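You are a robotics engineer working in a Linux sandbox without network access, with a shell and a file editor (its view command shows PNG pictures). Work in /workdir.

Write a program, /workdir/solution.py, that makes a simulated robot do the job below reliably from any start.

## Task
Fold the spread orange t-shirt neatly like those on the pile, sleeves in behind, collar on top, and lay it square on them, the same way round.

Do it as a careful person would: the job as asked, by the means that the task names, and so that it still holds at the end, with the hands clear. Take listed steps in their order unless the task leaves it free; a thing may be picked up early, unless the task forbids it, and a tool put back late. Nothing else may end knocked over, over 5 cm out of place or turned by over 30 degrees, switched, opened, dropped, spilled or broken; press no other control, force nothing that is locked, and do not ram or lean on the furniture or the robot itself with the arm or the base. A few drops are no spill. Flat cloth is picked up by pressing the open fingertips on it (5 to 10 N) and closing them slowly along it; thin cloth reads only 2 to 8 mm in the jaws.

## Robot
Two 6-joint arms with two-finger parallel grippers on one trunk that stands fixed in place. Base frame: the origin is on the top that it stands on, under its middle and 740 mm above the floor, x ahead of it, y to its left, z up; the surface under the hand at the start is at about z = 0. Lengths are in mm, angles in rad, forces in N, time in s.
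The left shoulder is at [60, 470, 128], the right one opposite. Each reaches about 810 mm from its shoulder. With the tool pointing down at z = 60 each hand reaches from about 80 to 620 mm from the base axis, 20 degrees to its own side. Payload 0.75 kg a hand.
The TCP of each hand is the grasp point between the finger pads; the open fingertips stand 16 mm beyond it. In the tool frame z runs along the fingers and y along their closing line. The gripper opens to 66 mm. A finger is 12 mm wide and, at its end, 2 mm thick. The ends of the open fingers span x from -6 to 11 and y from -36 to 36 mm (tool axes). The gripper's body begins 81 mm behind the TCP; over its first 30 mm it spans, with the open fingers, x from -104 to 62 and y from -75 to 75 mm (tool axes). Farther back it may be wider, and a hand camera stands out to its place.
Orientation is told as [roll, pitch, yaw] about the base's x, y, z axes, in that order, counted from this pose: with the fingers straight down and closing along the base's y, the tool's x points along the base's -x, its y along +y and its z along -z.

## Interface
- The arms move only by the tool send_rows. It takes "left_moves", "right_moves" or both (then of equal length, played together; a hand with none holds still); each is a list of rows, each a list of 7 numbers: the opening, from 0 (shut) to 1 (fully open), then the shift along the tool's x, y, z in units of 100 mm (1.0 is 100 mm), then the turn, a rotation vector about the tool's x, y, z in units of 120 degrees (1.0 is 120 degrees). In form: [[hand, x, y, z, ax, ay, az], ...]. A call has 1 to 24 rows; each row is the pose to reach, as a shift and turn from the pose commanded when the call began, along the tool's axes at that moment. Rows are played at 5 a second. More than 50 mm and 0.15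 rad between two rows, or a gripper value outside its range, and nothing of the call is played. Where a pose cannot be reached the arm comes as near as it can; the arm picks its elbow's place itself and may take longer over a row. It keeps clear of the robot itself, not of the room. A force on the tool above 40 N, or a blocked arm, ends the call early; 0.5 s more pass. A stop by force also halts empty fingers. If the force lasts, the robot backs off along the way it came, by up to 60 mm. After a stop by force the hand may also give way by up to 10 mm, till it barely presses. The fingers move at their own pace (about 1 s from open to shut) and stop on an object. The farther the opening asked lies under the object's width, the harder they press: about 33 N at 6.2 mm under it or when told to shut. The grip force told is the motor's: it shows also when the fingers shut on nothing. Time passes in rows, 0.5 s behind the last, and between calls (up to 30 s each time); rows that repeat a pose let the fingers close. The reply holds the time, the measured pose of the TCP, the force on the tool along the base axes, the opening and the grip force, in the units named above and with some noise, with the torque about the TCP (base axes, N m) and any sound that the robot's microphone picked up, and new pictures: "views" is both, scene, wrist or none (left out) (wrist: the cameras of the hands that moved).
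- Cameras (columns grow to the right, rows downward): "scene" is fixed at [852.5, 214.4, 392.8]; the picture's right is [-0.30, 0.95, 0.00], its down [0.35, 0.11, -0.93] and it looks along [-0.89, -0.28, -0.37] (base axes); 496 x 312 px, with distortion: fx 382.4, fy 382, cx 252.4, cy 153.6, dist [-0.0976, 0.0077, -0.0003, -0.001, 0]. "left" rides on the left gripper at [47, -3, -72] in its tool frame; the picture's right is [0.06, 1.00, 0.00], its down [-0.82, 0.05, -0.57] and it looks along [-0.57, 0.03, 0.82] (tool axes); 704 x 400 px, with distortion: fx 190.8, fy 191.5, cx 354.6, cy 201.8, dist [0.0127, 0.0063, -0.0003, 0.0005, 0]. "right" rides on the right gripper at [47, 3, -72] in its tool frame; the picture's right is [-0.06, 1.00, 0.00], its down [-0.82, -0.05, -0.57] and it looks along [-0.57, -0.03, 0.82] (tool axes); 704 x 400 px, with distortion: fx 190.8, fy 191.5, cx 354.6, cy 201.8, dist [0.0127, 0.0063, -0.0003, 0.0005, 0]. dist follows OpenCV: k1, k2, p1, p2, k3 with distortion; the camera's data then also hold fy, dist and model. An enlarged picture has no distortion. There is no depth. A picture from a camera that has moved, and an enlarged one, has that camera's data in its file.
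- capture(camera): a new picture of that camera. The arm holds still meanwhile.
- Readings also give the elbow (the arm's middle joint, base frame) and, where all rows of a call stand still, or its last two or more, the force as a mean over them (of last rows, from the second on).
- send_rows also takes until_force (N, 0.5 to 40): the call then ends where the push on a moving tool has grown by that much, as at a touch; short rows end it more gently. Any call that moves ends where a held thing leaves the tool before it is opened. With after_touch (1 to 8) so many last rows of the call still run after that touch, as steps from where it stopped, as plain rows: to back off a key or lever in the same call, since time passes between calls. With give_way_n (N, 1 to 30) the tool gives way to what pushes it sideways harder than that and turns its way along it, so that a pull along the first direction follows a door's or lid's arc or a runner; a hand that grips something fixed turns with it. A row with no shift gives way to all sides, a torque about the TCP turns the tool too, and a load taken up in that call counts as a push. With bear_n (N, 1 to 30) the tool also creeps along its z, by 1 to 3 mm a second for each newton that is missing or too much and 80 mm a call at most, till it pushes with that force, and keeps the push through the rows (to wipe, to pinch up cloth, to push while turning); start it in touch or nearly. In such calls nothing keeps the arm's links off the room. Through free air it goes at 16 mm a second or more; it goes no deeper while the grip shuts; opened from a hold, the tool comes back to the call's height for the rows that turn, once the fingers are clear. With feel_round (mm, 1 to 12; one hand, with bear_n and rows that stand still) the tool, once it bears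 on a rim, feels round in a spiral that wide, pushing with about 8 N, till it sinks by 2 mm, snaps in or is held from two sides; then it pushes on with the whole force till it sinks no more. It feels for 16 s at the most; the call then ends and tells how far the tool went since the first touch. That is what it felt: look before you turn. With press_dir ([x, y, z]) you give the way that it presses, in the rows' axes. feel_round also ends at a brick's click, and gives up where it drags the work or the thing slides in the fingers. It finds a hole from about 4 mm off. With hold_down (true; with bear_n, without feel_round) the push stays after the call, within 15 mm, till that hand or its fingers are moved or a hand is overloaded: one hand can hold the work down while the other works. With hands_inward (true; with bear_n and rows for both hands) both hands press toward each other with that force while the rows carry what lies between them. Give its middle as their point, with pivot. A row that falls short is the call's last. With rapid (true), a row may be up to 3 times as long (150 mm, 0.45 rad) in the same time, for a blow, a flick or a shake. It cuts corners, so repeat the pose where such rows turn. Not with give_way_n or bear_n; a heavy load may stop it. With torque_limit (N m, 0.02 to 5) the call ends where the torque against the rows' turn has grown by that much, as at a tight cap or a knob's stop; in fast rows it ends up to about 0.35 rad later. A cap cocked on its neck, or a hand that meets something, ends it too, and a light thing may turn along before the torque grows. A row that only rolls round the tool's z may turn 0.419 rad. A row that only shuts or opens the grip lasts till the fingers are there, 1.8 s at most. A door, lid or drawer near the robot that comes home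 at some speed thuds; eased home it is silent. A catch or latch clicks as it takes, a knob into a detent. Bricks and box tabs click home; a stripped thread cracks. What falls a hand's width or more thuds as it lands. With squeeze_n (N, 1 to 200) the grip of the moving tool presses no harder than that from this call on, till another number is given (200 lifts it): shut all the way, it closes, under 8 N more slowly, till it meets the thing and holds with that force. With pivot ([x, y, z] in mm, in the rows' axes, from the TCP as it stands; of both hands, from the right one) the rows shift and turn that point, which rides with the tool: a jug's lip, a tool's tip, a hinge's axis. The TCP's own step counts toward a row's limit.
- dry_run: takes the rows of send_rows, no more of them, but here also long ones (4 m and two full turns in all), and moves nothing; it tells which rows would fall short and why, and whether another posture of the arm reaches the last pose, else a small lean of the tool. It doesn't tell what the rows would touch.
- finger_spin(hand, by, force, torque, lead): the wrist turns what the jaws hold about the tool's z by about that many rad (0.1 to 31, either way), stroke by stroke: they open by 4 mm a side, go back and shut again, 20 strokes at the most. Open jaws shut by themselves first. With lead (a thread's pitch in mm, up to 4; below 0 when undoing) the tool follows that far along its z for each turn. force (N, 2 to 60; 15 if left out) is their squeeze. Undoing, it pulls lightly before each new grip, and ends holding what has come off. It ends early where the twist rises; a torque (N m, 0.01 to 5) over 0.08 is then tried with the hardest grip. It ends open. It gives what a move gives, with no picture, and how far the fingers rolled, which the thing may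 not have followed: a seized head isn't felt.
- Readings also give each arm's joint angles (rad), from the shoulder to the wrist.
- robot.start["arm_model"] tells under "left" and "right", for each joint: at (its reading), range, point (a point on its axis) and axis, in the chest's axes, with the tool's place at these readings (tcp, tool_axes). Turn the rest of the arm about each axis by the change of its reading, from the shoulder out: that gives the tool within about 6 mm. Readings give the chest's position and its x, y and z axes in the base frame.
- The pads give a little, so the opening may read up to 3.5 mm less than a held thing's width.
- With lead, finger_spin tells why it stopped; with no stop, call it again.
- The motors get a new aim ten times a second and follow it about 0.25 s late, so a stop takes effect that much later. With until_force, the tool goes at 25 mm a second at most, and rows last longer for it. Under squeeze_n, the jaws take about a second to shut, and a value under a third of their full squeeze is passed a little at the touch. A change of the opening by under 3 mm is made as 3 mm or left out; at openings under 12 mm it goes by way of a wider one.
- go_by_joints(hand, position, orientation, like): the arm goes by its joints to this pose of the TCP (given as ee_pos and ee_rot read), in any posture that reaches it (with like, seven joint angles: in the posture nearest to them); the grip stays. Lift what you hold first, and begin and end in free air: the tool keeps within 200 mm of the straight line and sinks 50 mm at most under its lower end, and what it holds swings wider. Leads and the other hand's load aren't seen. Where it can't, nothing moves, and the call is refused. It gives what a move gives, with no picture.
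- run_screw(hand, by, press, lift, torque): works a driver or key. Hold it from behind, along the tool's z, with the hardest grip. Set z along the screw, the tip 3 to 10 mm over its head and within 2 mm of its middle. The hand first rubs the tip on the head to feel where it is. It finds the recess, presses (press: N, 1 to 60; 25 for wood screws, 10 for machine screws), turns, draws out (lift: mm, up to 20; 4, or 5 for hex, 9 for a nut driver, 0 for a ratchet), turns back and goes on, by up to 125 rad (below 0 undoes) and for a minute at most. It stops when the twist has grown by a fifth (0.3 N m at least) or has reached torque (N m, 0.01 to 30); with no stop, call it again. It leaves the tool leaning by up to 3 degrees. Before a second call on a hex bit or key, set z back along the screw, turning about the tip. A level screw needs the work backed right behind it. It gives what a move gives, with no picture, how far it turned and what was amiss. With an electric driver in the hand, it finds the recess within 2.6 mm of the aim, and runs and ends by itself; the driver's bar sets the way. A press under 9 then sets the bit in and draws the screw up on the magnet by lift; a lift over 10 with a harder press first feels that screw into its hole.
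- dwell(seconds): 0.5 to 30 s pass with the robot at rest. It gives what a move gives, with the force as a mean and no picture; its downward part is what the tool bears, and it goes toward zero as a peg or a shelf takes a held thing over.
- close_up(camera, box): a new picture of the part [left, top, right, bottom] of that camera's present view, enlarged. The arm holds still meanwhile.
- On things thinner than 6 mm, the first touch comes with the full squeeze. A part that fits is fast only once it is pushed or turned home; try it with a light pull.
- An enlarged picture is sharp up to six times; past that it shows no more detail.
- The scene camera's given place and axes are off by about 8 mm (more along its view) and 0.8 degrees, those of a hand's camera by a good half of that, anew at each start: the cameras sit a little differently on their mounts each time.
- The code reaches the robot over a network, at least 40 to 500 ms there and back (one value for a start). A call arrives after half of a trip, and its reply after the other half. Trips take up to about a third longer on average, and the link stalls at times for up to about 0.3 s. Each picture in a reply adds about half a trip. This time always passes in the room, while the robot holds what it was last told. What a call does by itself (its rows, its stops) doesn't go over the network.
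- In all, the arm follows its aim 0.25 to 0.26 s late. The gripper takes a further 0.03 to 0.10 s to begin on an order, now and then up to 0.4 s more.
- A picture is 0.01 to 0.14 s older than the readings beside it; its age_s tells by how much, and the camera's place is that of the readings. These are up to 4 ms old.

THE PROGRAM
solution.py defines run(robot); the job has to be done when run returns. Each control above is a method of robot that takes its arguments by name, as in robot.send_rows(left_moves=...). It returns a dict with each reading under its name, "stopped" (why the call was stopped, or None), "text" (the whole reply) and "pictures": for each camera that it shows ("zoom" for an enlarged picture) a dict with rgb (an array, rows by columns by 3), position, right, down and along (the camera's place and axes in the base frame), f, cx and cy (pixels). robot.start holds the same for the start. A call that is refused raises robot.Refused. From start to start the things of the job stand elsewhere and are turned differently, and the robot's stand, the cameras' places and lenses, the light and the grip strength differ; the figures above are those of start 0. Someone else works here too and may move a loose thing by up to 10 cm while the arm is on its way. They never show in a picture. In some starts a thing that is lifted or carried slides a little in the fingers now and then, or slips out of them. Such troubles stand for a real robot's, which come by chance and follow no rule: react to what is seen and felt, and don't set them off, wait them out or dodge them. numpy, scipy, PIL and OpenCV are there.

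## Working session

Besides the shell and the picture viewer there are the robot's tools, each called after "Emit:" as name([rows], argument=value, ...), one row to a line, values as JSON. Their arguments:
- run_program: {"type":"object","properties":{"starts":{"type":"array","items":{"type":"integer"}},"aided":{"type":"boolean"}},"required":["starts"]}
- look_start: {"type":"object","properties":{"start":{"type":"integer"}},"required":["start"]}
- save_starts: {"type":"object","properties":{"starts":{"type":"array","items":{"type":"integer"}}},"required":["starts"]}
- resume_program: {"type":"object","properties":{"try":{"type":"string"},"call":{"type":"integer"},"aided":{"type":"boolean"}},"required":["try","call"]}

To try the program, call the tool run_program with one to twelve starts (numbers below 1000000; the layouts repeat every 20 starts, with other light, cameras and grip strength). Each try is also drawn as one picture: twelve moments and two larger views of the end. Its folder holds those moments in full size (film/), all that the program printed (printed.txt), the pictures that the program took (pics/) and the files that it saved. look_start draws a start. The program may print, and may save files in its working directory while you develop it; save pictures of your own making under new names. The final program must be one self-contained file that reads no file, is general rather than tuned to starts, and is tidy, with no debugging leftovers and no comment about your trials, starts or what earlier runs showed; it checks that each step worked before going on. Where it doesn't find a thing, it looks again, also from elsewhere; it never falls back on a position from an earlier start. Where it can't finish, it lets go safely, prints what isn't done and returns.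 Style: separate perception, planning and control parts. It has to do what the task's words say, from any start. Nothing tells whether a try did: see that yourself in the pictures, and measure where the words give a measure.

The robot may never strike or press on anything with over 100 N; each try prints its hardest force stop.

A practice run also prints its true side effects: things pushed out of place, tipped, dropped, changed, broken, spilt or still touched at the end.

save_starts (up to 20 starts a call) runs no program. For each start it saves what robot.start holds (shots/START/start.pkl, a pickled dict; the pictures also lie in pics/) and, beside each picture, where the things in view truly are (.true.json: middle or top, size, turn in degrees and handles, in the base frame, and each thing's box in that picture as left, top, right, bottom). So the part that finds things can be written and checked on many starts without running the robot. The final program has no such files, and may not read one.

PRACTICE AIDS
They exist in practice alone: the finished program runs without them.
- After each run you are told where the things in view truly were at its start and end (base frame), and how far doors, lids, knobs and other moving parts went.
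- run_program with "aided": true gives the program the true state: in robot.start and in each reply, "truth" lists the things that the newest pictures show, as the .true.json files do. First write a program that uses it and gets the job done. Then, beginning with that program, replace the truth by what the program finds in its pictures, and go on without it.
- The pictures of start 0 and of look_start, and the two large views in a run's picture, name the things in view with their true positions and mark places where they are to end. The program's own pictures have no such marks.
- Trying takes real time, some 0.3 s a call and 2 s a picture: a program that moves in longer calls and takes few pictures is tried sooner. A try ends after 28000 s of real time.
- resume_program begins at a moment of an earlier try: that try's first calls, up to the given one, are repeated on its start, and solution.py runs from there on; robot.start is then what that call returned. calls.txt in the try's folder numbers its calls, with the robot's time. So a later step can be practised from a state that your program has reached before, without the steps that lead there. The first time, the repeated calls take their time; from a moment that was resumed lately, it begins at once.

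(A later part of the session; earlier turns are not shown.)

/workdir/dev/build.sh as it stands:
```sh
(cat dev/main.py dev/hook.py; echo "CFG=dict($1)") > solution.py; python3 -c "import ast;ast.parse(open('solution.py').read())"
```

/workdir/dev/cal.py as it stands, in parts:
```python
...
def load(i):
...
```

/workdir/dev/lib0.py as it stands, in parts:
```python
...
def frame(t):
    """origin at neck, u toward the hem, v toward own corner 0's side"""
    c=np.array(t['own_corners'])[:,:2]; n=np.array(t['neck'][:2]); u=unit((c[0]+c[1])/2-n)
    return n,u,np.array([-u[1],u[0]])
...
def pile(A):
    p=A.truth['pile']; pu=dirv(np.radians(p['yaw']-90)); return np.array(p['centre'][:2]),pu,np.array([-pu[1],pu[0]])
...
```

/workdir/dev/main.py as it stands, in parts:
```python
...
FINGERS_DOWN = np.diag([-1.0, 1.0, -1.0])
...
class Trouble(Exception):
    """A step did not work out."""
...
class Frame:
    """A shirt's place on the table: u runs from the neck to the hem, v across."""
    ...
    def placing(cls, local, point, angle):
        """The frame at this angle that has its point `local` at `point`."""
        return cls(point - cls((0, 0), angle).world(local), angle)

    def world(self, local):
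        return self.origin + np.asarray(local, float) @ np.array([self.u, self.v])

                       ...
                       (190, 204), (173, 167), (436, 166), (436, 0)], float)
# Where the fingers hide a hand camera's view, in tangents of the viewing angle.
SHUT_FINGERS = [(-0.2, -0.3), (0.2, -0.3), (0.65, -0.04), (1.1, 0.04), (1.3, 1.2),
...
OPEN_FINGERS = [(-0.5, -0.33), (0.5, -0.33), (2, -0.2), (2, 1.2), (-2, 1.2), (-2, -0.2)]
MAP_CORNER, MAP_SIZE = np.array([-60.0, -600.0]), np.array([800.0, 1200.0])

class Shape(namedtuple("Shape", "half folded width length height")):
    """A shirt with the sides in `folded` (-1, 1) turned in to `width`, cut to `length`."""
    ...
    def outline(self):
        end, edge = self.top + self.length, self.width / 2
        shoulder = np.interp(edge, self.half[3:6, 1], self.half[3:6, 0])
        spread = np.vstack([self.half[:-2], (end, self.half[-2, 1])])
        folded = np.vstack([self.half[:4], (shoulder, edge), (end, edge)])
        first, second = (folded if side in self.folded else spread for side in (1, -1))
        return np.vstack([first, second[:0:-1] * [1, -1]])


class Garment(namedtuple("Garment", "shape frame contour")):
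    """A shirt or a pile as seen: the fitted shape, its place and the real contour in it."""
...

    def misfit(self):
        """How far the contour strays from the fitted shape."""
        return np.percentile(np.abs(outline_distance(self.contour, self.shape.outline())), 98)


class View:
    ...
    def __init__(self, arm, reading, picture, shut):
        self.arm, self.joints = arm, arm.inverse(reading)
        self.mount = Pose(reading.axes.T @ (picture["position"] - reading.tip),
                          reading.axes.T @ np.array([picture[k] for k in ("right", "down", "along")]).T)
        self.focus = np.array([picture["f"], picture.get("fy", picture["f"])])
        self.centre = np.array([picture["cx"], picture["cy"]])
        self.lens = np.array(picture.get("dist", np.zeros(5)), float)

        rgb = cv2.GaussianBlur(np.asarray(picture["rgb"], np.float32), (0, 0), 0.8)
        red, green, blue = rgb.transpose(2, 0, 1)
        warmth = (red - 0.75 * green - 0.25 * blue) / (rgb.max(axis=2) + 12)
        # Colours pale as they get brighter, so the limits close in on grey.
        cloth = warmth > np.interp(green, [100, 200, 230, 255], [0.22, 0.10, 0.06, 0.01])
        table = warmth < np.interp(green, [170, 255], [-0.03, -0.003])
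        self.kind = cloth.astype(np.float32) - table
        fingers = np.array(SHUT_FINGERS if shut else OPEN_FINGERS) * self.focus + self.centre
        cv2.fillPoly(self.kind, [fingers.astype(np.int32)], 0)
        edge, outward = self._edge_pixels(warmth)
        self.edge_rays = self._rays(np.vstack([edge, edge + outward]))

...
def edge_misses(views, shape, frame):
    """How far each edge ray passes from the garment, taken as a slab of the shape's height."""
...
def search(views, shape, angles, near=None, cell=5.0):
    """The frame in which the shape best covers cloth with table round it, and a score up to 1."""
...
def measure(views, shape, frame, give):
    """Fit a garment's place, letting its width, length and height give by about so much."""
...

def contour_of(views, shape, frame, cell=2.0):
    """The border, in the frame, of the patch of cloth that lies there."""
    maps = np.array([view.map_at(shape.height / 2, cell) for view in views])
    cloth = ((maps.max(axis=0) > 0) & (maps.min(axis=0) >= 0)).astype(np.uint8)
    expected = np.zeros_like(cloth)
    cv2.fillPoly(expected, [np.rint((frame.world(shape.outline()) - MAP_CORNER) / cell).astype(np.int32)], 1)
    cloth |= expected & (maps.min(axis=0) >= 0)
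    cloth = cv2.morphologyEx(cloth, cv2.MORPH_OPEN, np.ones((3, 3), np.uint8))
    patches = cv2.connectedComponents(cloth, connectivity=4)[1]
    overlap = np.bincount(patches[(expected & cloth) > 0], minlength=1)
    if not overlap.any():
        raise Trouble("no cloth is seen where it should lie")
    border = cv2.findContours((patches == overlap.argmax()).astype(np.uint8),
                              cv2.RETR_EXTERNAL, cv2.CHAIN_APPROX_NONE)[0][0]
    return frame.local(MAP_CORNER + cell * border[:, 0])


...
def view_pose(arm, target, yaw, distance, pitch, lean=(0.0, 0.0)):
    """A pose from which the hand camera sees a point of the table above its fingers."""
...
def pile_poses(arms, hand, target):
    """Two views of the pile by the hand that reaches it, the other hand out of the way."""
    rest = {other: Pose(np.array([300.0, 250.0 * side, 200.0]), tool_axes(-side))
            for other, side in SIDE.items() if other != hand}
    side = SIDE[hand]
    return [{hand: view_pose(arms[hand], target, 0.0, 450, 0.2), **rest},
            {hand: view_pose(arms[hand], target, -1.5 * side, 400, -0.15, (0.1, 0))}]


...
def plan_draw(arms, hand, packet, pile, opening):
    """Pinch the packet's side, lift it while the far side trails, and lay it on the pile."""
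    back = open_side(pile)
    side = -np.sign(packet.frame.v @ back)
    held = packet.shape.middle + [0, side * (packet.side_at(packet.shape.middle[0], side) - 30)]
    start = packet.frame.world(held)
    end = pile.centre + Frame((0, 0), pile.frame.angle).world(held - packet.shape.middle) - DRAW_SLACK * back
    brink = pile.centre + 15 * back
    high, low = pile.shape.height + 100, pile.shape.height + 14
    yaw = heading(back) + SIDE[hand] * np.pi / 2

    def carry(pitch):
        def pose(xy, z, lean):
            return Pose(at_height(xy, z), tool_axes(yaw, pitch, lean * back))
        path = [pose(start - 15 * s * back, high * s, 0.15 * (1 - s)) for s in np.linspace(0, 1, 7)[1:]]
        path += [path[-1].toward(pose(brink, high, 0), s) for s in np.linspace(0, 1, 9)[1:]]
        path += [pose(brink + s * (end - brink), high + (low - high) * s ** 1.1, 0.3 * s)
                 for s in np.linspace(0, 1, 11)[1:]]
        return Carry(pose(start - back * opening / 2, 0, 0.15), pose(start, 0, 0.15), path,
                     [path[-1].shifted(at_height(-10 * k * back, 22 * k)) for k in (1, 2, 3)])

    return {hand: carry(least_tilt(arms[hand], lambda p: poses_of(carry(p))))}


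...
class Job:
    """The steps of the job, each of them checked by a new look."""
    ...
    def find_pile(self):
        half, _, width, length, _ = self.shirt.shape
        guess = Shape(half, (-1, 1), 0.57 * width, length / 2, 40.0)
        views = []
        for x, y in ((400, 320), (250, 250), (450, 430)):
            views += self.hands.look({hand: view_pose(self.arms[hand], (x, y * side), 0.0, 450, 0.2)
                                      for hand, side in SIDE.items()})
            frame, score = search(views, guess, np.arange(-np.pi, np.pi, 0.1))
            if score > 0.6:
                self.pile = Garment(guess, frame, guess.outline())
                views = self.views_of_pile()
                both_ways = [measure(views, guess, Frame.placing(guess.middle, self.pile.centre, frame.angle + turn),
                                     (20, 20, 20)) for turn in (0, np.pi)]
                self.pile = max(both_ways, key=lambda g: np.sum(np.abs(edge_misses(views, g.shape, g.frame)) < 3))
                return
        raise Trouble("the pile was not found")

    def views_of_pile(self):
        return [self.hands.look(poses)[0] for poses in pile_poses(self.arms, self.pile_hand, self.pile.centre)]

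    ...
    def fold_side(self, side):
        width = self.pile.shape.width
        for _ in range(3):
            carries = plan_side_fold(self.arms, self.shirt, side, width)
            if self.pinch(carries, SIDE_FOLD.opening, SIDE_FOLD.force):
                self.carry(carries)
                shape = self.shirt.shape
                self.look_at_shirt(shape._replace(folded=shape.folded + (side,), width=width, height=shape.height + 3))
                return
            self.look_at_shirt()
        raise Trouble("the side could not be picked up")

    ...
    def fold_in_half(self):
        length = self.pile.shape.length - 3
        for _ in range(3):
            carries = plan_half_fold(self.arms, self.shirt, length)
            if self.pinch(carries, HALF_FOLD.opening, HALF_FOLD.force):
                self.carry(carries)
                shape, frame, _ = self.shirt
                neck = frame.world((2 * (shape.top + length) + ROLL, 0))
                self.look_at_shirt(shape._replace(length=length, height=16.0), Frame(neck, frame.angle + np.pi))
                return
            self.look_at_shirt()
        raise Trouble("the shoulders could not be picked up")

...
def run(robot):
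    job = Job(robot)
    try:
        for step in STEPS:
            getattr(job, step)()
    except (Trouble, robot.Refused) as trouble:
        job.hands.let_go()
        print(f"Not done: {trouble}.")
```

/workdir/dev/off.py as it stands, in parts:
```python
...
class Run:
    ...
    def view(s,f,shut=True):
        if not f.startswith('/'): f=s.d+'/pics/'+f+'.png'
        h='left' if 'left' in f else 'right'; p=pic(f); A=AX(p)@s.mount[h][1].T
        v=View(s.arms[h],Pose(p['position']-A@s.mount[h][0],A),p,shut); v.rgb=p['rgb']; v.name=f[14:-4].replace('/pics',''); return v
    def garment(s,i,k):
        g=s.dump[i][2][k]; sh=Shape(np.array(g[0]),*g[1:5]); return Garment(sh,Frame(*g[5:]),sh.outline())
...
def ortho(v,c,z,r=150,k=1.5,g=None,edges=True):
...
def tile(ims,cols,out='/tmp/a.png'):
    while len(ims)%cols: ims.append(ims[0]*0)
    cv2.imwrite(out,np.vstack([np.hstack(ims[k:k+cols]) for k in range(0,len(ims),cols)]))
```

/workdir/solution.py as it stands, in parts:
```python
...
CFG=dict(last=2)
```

View /tmp/a.png

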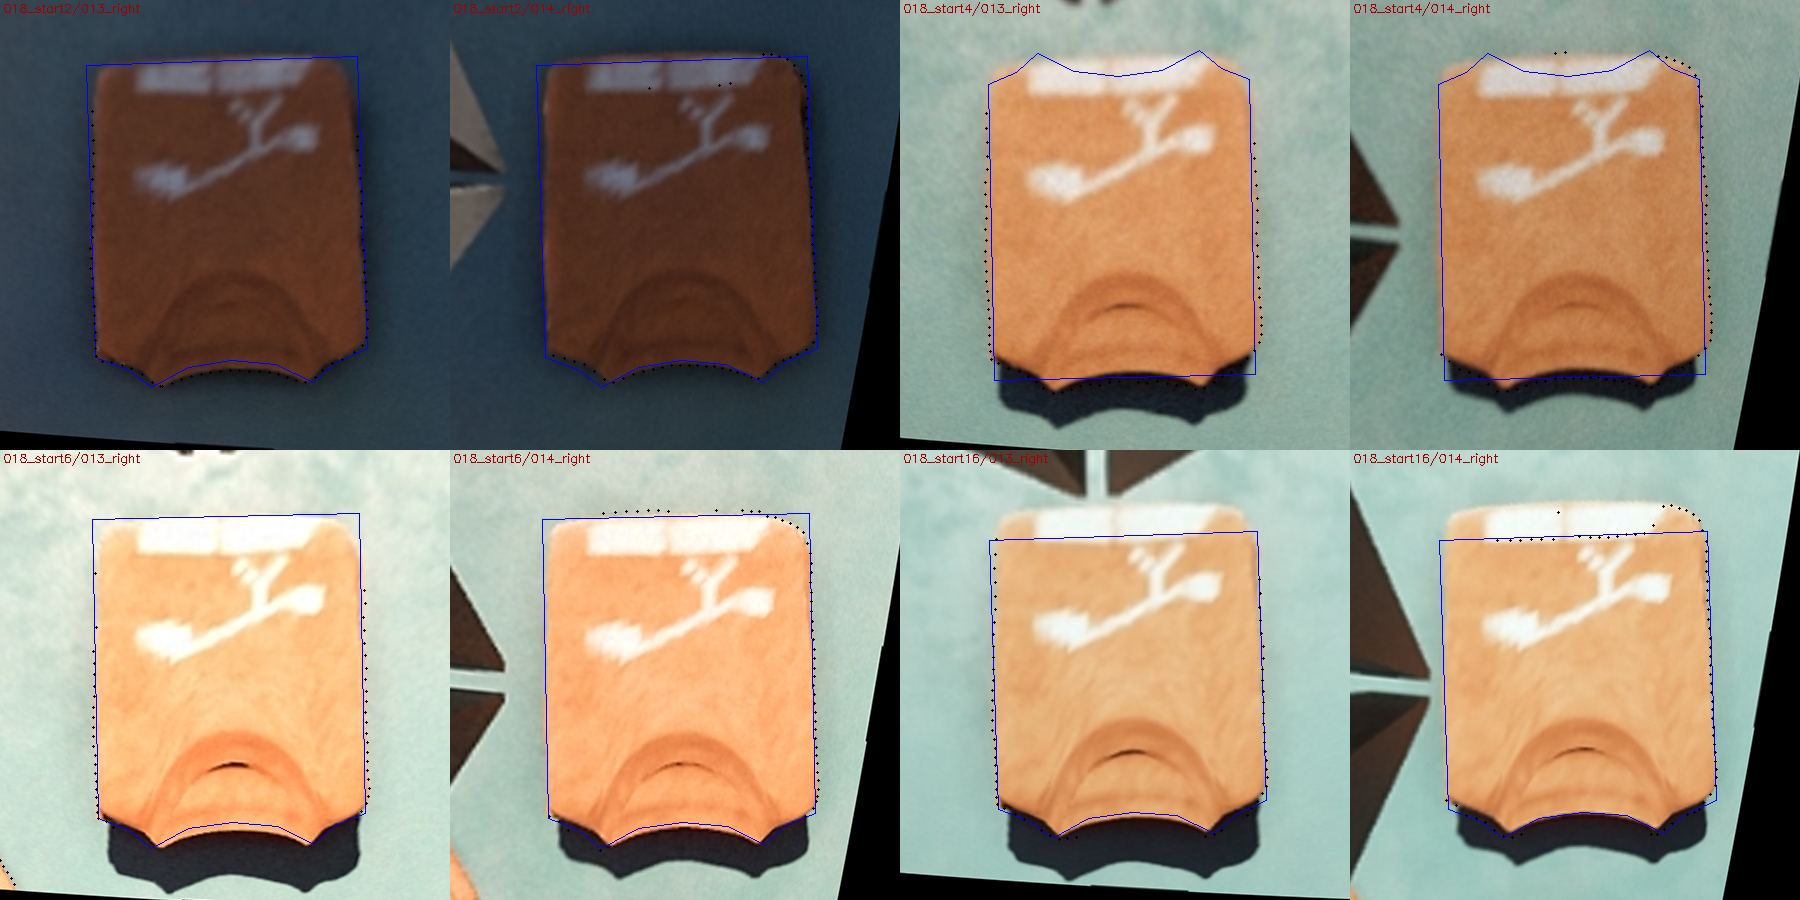

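```bash
cd /workdir; python3 - <<'E'
s=open('dev/main.py').read()
a=s.index("# Where the fingers hide"); b=s.index("MAP_CORNER, MAP_SIZE =")
s=s[:a]+'''# Half of what the fingers hide from a hand camera, in tangents counted from their tips.
SHUT_FINGERS = np.array([(0.09, -0.05), (0.5, 0.12), (1.1, 0.14), (1.45, 1.4)])
OPEN_FINGERS = np.array([(0.5, -0.1), (2, 0), (2, 1.4)])
'''+s[b:]
s=s.replace('''        self.kind = cloth.astype(np.float32) - table
        fingers = np.array(SHUT_FINGERS if shut else OPEN_FINGERS) * self.focus + self.centre
        cv2.fillPoly(self.kind, [fingers.astype(np.int32)], 0)
''','''        # A white print outshines the cloth round it, which the table does not.
        around = cv2.dilate(red * cv2.erode(cloth.astype(np.uint8), np.ones((5, 5))), np.ones((41, 41)))
        table &= (around == 0) | (red < around + 2)
        self.kind = cloth.astype(np.float32) - table

        tip = -self.mount.tip @ self.mount.axes
        half = SHUT_FINGERS if shut else OPEN_FINGERS
        fingers = (np.vstack([half, half[::-1] * [-1, 1]]) + tip[:2] / tip[2]) * self.focus + self.centre
        cv2.fillPoly(self.kind, [fingers.astype(np.int32)], 0)
''')
s=s.replace('''        folded = np.vstack([self.half[:4], (shoulder, edge), (end, edge)])''','''        folded = np.vstack([self.half[:4], (shoulder, edge), (end - 8, edge), (end, edge - 16)])''')
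s=s.replace('''    def misfit(self):''','''    def boxed(self):
        """The same garment, with its shape sized and centred on the box round its contour."""
        low, high = np.percentile(self.contour, [1, 99], axis=0)
        shape = self.shape._replace(length=high[0] - low[0], width=high[1] - low[1])
        shift = (low + high) / 2 - shape.middle
        return Garment(shape, Frame(self.frame.world(shift), self.frame.angle), self.contour - shift)

    def misfit(self):''')
s=s.replace('''def contour_of(''','''def measure_either_way(views, shape, frame, give):
    """Like measure, but the outline also decides at which end the collar lies."""
    centre = frame.world(shape.middle)
    fits = [measure(views, shape, Frame.placing(shape.middle, centre, frame.angle + turn), give)
            for turn in (0, np.pi)]
    return min(fits, key=lambda fit: np.minimum(edge_misses(views, fit.shape, fit.frame) ** 2, 100).sum())


def contour_of(''')
a=s.index("                views = self.views_of_pile()\n                both_ways"); b=s.index("                return\n        raise Trouble(\"the pile was not found")
s=s[:a]+"                self.pile = measure_either_way(self.views_of_pile(), guess, frame, (20, 10, 8)).boxed()\n"+s[b:]
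open('dev/main.py','w').write(s)
E
cat > dev/t1.py <<'E'
from off import *
ims=[]
for n in(0,2,4,5,6,7,13,16):
    R=Run(f'018_start{n}'); c=np.array(R.dump[-1][3]['pile']['centre'][:2]); sh=R.garment(0,'shirt').shape
    guess=Shape(sh.half,(-1,1),.55*sh.width,sh.length/2,35.)
    V=[R.view(f) for f in [f for f in R.files if 'right' in f][-2:]]
    fr,sc=search(V,guess,np.arange(-np.pi,np.pi,.1))
    F=[measure(V,guess,Frame.placing(guess.middle,fr.world(guess.middle),t),(20,10,8)) for t in(0,np.pi)]
    g=measure_either_way(V,guess,fr,(20,10,8)); b=g.boxed()
    print(n,round(sc,2),[int(np.minimum(edge_misses(V,f.shape,f.frame)**2,100).sum()-100*(np.abs(edge_misses(V,g.shape,g.frame))>40).sum()) for f in F],g.centre-c,np.array(g.shape[2:]),round(np.degrees(g.frame.angle),1),'box',b.centre-c,np.array(b.shape[2:]),round(b.misfit(),1))
    ims+=[ortho(v,c,35,g=b,k=1.1) for v in V]
tile(ims,6)
E
python3 dev/t1.py
```

```text
0 0.91 [1514, 2099] [4.1 0.8] [179.4 217.7  34.6] 1.7 box [10.3  0.5] [187.1 221.7  34.6] 14.1
2 0.89 [675, 1378] [ 3.4 -1.4] [181.5 219.4  29.5] 1.5 box [ 7.8 -1. ] [189.2 222.8  29.5] 7.0
4 0.91 [1057, 1710] [-1.1  2.3] [178.7 222.1  36.2] 1.2 box [5.  2.4] [187.9 227.1  36.2] 9.4
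5 0.76 [901, 1481] [-4.7 -1. ] [179.8 217.4  39.9] 1.7 box [-1.9  5.3] [213.7 229.5  39.9] 22.0
6 0.86 [519, 861] [-3.4 -3. ] [182.2 224.   29.4] 0.6 box [ 0.3 -2.6] [191.7 237.5  29.4] 9.2
7 0.91 [1601, 2539] [ 2.  -0.7] [181.3 226.8  31.1] 0.9 box [ 7.5 -0.3] [191.4 230.4  31.1] 8.4
13 0.78 [209, 583] [-0.4  0.1] [179.5 218.   35.5] 1.7 box [10.4  1. ] [191.4 244.   35.5] 24.2
16 0.87 [2268, 2552] [-5.9 -1.9] [178.7 202.1  35.1] 1.3 box [ 5.3 -1.9] [187.4 226.7  35.1] 18.5
```

View /tmp/a.png

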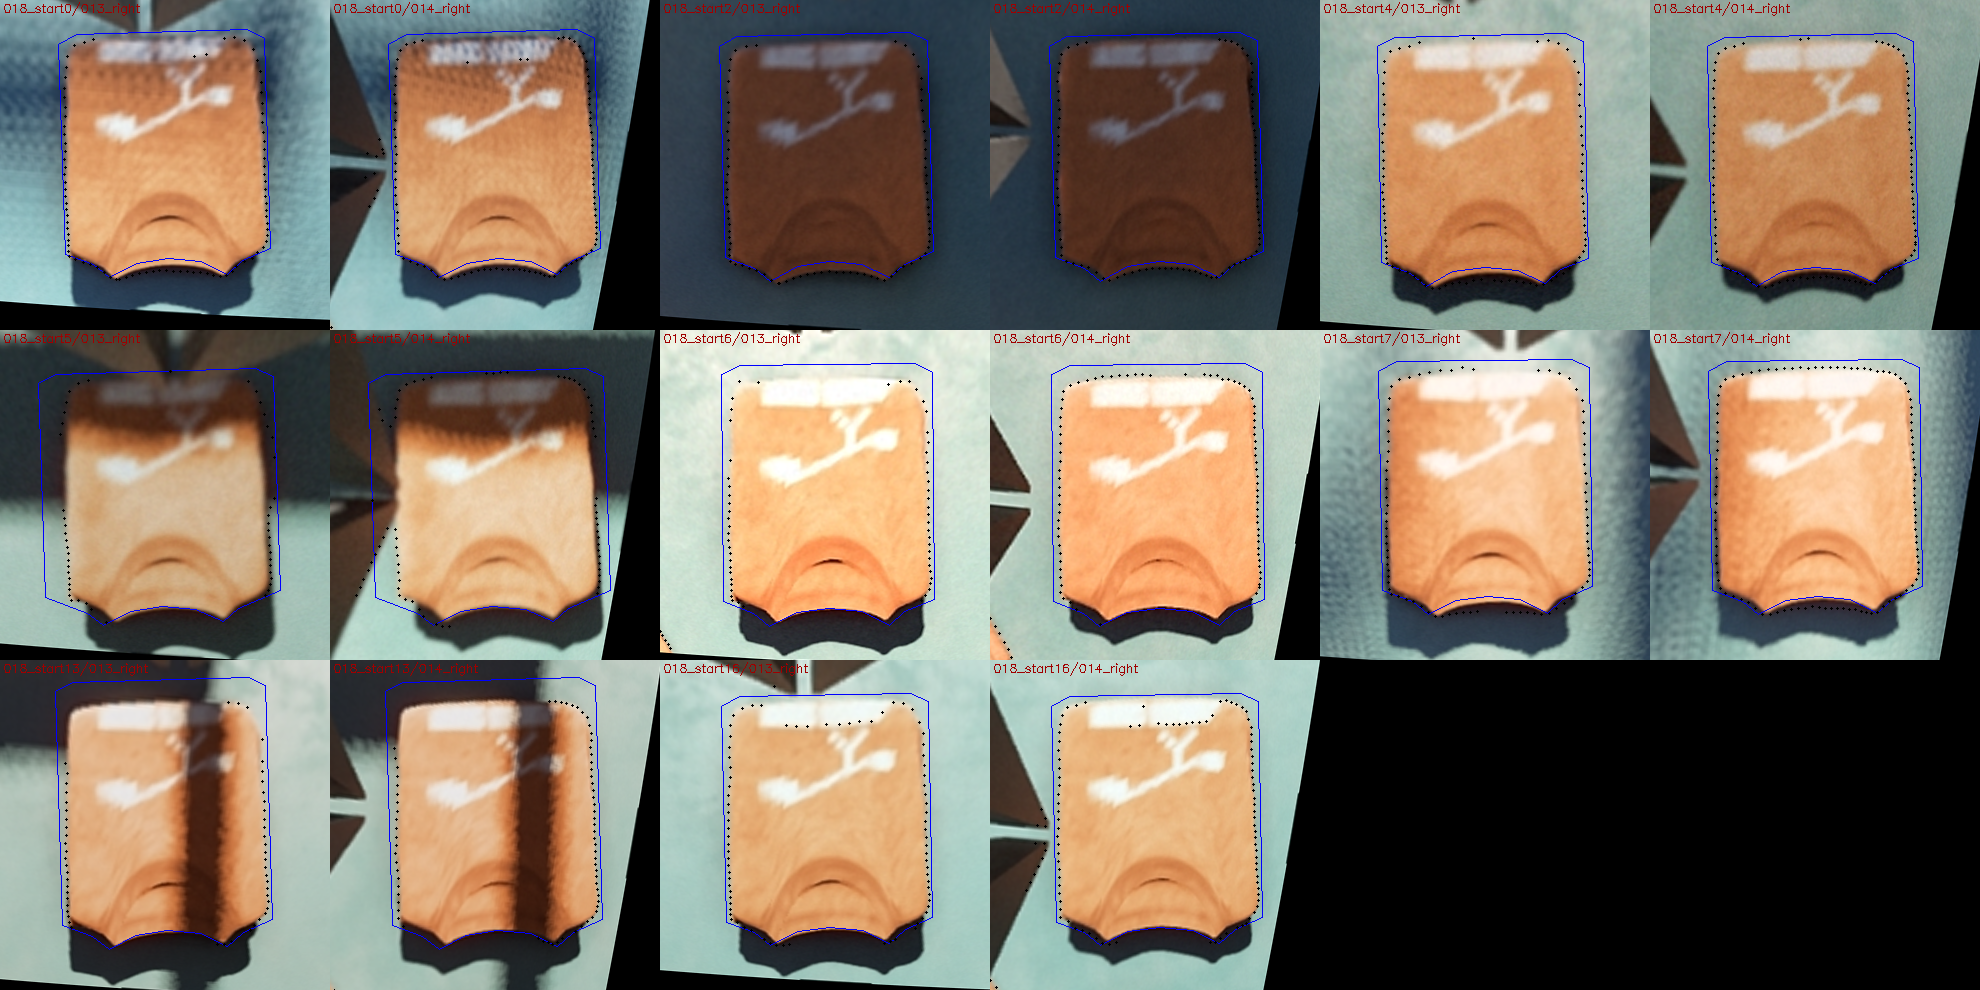

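```bash
cd /workdir; cat > dev/t2.py <<'E'
from off import *
for n in range(20):
    st=pickle.load(open(f'/workdir/shots/{n}/start.pkl','rb')); h='right'
    A=Rotation.from_euler('xyz',st[h+'_ee_rot']).as_matrix()@FINGERS_DOWN; t=st[h+'_ee_pos']+16*A[:,2]; p=st['pictures'][h]
    m=A.T@(p['position']-t); al=A.T@p['along']; ax=np.degrees(np.arctan2(-al[0],al[2]))
    print(n,m,round(ax,1),p['f'],'top',round(ax-np.degrees(np.arctan(p['cy']/p['fy'])),1),'tip',round(np.degrees(np.arctan2(m[0]-11,-m[2])),1))
E
python3 dev/t2.py
```

```text
0 [ 47.7   2.  -87.7] 35.0 190.8 top -11.5 tip 22.7
1 [ 48.5   1.9 -87.5] 35.0 190.8 top -11.5 tip 23.2
2 [ 46.4   2.2 -87.2] 35.0 190.8 top -11.5 tip 22.1
3 [ 47.2   1.6 -87.3] 35.2 190.8 top -11.3 tip 22.5
4 [ 46.5   2.3 -87.1] 35.1 190.8 top -11.4 tip 22.2
5 [ 47.    1.9 -87.3] 35.0 190.8 top -11.5 tip 22.4
6 [ 48.6   2.1 -87.3] 35.0 190.8 top -11.5 tip 23.3
7 [ 47.    3.  -87.3] 35.1 190.8 top -11.4 tip 22.4
8 [ 47.4   1.3 -87.1] 35.1 190.8 top -11.4 tip 22.7
9 [ 46.6   3.7 -87.3] 35.0 190.8 top -11.5 tip 22.2
10 [ 46.6   2.3 -87.3] 35.1 190.8 top -11.4 tip 22.2
11 [ 47.6   1.8 -87.5] 35.0 190.8 top -11.5 tip 22.7
12 [ 46.4   2.6 -87.1] 35.1 190.8 top -11.4 tip 22.1
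13 [ 46.7   3.1 -87.4] 35.0 190.8 top -11.5 tip 22.2
14 [ 48.    1.7 -86.7] 35.1 190.8 top -11.4 tip 23.1
15 [ 47.7   1.5 -87.4] 35.1 190.8 top -11.4 tip 22.8
16 [ 47.    2.  -87.2] 35.1 190.8 top -11.4 tip 22.4
17 [ 47.    1.7 -87.4] 35.0 190.8 top -11.5 tip 22.4
18 [ 48.    3.5 -87.2] 35.1 190.8 top -11.4 tip 23.0
19 [ 48.7   2.4 -87.3] 35.1 190.8 top -11.4 tip 23.4
```

```bash
cd /workdir; python3 - <<'E'
s=open('dev/main.py').read()
a=s.index("# Half of what the fingers hide"); b=s.index("MAP_CORNER, MAP_SIZE =")
s=s[:a]+'''# Half of what the fingers hide from a hand camera, in tangents of the viewing angle.
SHUT_FINGERS = np.array([(0.18, -0.3), (0.65, -0.04), (1.1, 0.04), (1.3, 1.2)])
OPEN_FINGERS = np.array([(0.5, -0.33), (2, -0.2), (2, 1.2)])
'''+s[b:]
s=s.replace('''        tip = -self.mount.tip @ self.mount.axes
''','').replace("fingers = (np.vstack([half, half[::-1] * [-1, 1]]) + tip[:2] / tip[2]) * self.focus","fingers = np.vstack([half, half[::-1] * [-1, 1]]) * self.focus")
s=s.replace("cv2.erode(cloth.astype(np.uint8), np.ones((5, 5)))","cv2.erode(np.uint8(warmth > 0.2), np.ones((5, 5)))")
a=s.index("    def boxed(self):"); b=s.index("    def misfit(self):"); s=s[:a]+s[b:]
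s=s.replace("(20, 10, 8)).boxed()","(20, 5, 8))").replace("0.57 * width, length / 2, 40.0","0.55 * width, length / 2, 35.0")
s=s.replace("view_pose(arms[hand], target, 0.0, 450, 0.2)","view_pose(arms[hand], target + [35, 0], 0.0, 460, 0.15)").replace("view_pose(arms[hand], target, -1.5 * side, 400, -0.15, (0.1, 0))","view_pose(arms[hand], target - [0, 25 * side], -1.5 * side, 400, -0.15, (0.1, 0))")
s=s.replace("high, low = pile.shape.height + 100, pile.shape.height + 14","high, low = pile.shape.height + 105, pile.shape.height + 21")
s=s.replace("length = self.pile.shape.length - 3","length = self.pile.shape.length")
s=s.replace("        width = self.pile.shape.width\n","        width = self.pile.shape.width + 5\n")
open('dev/main.py','w').write(s)
h=open('dev/hook.py').read()
h=h.replace("        job = Job(robot)\n","        if 'STATE' not in CFG: pickle.dump({**{k: v for k, v in robot.start.items() if k != 'pictures'}, 'pictures': {c: {k: v for k, v in p.items() if k != 'rgb'} for c, p in robot.start['pictures'].items()}}, open('start.pkl', 'wb'))\n        job = Job(robot)\n")
open('dev/hook.py','w').write(h)
E
sed -i 's/; b=g.boxed()/; b=g/; s/(20,10,8)/(20,5,8)/g' dev/t1.py; python3 dev/t1.py;  bash dev/build.sh ""
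```

```text
0 0.89 [1126, 1632] [4.4 0.9] [181.1 219.   31.7] 1.9 box [4.4 0.9] [181.1 219.   31.7] 6.2
2 0.85 [520, 1213] [ 3.3 -1.3] [182.  219.3  29.4] 1.9 box [ 3.3 -1.3] [182.  219.3  29.4] 3.9
4 0.86 [939, 1341] [-0.7  2.5] [180.3 223.3  33.8] 1.6 box [-0.7  2.5] [180.3 223.3  33.8] 5.6
5 0.8 [678, 1201] [-4.  -1.1] [181.5 219.5  37.4] 1.6 box [-4.  -1.1] [181.5 219.5  37.4] 12.2
6 0.82 [304, 632] [-3.8 -2.7] [178.6 221.   38. ] 1.2 box [-3.8 -2.7] [178.6 221.   38. ] 12.1
7 0.88 [1318, 1984] [ 1.6 -0.6] [180.  225.5  34.8] 1.2 box [ 1.6 -0.6] [180.  225.5  34.8] 5.1
13 0.78 [171, 530] [-0.3  0.3] [180.4 218.8  34.6] 2.0 box [-0.3  0.3] [180.4 218.8  34.6] 11.0
16 0.87 [285, 969] [ 2.2 -1.7] [179.7 218.9  32. ] 1.5 box [ 2.2 -1.7] [179.7 218.9  32. ] 8.5
```

Emit:
run_program(starts=[4,11,14,17,6,13], aided=true)

```text
start 4: the program ran to its end; ended at 183 s after 65 calls; force stops 0; side effects: none; picture: runs/019_start4/film.png
truly, at the start (base frame, mm): orange t-shirt middle [351.0, 167.0, 2.0], its own corners (two of the hem, then the upper outer ends) [[605.0, 296.0, 2.0], [554.0, -33.0, 2.0], [198.0, -65.0, 3.0], [277.0, 434.0, 3.0]], the middle of its top edge [151.0, 198.0, 2.0], 100% lying open; folded orange t-shirt middle [437.0, -297.0, 31.0], turned 91.0 degrees; folded orange t-shirt middle [439.0, -300.0, 10.0], turned 89.0 degrees
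truly, at the end (base frame, mm): orange t-shirt middle [420.0, -51.0, 14.0], its own corners (two of the hem, then the upper outer ends) [[351.0, -87.0, 15.0], [344.0, -12.0, 11.0], [380.0, -90.0, 19.0], [347.0, -48.0, 12.0]], the middle of its top edge [406.0, -46.0, 23.0], 25% lying open; folded orange t-shirt middle [437.0, -297.0, 31.0], turned 91.0 degrees; folded orange t-shirt middle [439.0, -300.0, 10.0], turned 89.0 degrees
           ~~~~~~~~~~~~~~~~~~^^
  File "solution.py", line 834, in lay_on_pile
    raise Trouble("the folded shirt could not be picked up")
<run_path>.Trouble: the folded shirt could not be picked up

start 11: the program ran to its end; ended at 165 s after 67 calls; force stops 0; side effects: none; picture: runs/019_start11/film.png
truly, at the start (base frame, mm): orange t-shirt middle [345.0, 103.0, 2.0], its own corners (two of the hem, then the upper outer ends) [[572.0, 276.0, 2.0], [581.0, -57.0, 2.0], [237.0, -153.0, 3.0], [223.0, 352.0, 3.0]], the middle of its top edge [142.0, 97.0, 2.0], 100% lying open; folded orange t-shirt middle [437.0, -297.0, 31.0], turned 91.0 degrees; folded orange t-shirt middle [439.0, -300.0, 10.0], turned 89.0 degrees
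truly, at the end (base frame, mm): orange t-shirt middle [431.0, -292.0, 54.0], its own corners (two of the hem, then the upper outer ends) [[359.0, -339.0, 53.0], [359.0, -243.0, 51.0], [408.0, -321.0, 51.0], [379.0, -268.0, 47.0]], the middle of its top edge [408.0, -286.0, 73.0], 26% lying open; folded orange t-shirt middle [437.0, -300.0, 31.0], turned 91.0 degrees; folded orange t-shirt middle [439.0, -300.0, 10.0], turned 89.0 degrees

start 14: the program ran to its end; ended at 172 s after 68 calls; force stops 0; side effects: none; picture: runs/019_start14/film.png
truly, at the start (base frame, mm): orange t-shirt middle [367.0, 160.0, 2.0], its own corners (two of the hem, then the upper outer ends) [[615.0, 300.0, 2.0], [579.0, -31.0, 2.0], [225.0, -79.0, 3.0], [281.0, 423.0, 3.0]], the middle of its top edge [165.0, 182.0, 2.0], 100% lying open; folded orange t-shirt middle [437.0, -297.0, 31.0], turned 91.0 degrees; folded orange t-shirt middle [439.0, -300.0, 10.0], turned 89.0 degrees
truly, at the end (base frame, mm): orange t-shirt middle [430.0, -242.0, 45.0], its own corners (two of the hem, then the upper outer ends) [[362.0, -134.0, 10.0], [415.0, -89.0, 15.0], [380.0, -188.0, 39.0], [385.0, -267.0, 45.0]], the middle of its top edge [341.0, -317.0, 45.0], 34% lying open; folded orange t-shirt middle [437.0, -297.0, 31.0], turned 91.0 degrees; folded orange t-shirt middle [439.0, -300.0, 10.0], turned 89.0 degrees

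start 17: the program ran to its end; ended at 173 s after 64 calls; force stops 0; side effects: none; picture: runs/019_start17/film.png
truly, at the start (base frame, mm): orange t-shirt middle [362.0, 118.0, 2.0], its own corners (two of the hem, then the upper outer ends) [[609.0, 259.0, 2.0], [575.0, -72.0, 2.0], [222.0, -122.0, 3.0], [274.0, 380.0, 3.0]], the middle of its top edge [160.0, 138.0, 2.0], 100% lying open; folded orange t-shirt middle [437.0, -297.0, 31.0], turned 91.0 degrees; folded orange t-shirt middle [439.0, -300.0, 10.0], turned 89.0 degrees
truly, at the end (base frame, mm): orange t-shirt middle [422.0, -243.0, 44.0], its own corners (two of the hem, then the upper outer ends) [[353.0, -145.0, 14.0], [420.0, -85.0, 12.0], [366.0, -198.0, 42.0], [386.0, -270.0, 43.0]], the middle of its top edge [317.0, -301.0, 39.0], 34% lying open; folded orange t-shirt middle [437.0, -301.0, 31.0], turned 92.0 degrees; folded orange t-shirt middle [439.0, -301.0, 10.0], turned 89.0 degrees

start 6: the program ran to its end; ended at 175 s after 64 calls; force stops 0; side effects: none; picture: runs/019_start6/film.png
truly, at the start (base frame, mm): orange t-shirt middle [390.0, 55.0, 2.0], its own corners (two of the hem, then the upper outer ends) [[623.0, 219.0, 2.0], [619.0, -114.0, 2.0], [272.0, -196.0, 3.0], [278.0, 309.0, 3.0]], the middle of its top edge [187.0, 58.0, 2.0], 100% lying open; folded orange t-shirt middle [437.0, -347.0, 31.0], turned 91.0 degrees; folded orange t-shirt middle [439.0, -350.0, 10.0], turned 89.0 degrees
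truly, at the end (base frame, mm): orange t-shirt middle [431.0, -99.0, 14.0], its own corners (two of the hem, then the upper outer ends) [[351.0, -129.0, 16.0], [348.0, -64.0, 11.0], [416.0, -128.0, 11.0], [372.0, -98.0, 5.0]], the middle of its top edge [406.0, -97.0, 23.0], 25% lying open; folded orange t-shirt middle [437.0, -347.0, 31.0], turned 91.0 degrees; folded orange t-shirt middle [439.0, -350.0, 10.0], turned 89.0 degrees
           ~~~~~~~~~~~~~~~~~~^^
  File "solution.py", line 834, in lay_on_pile
    raise Trouble("the folded shirt could not be picked up")
<run_path>.Trouble: the folded shirt could not be picked up

start 13: the program ran to its end; ended at 156 s after 61 calls; force stops 0; side effects: none; picture: runs/019_start13/film.png
truly, at the start (base frame, mm): orange t-shirt middle [332.0, 110.0, 2.0], its own corners (two of the hem, then the upper outer ends) [[551.0, 292.0, 2.0], [575.0, -40.0, 2.0], [235.0, -150.0, 3.0], [199.0, 353.0, 3.0]], the middle of its top edge [130.0, 95.0, 2.0], 100% lying open; folded orange t-shirt middle [437.0, -297.0, 31.0], turned 91.0 degrees; folded orange t-shirt middle [439.0, -300.0, 10.0], turned 89.0 degrees
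truly, at the end (base frame, mm): orange t-shirt middle [425.0, -45.0, 14.0], its own corners (two of the hem, then the upper outer ends) [[345.0, -81.0, 10.0], [340.0, -9.0, 10.0], [402.0, -81.0, 13.0], [356.0, -21.0, 7.0]], the middle of its top edge [399.0, -40.0, 24.0], 25% lying open; folded orange t-shirt middle [437.0, -297.0, 31.0], turned 91.0 degrees; folded orange t-shirt middle [439.0, -300.0, 10.0], turned 89.0 degrees
           ~~~~~~~~~~~~~~~~~~^^
  File "solution.py", line 834, in lay_on_pile
    raise Trouble("the folded shirt could not be picked up")
<run_path>.Trouble: the folded shirt could not be picked up
```

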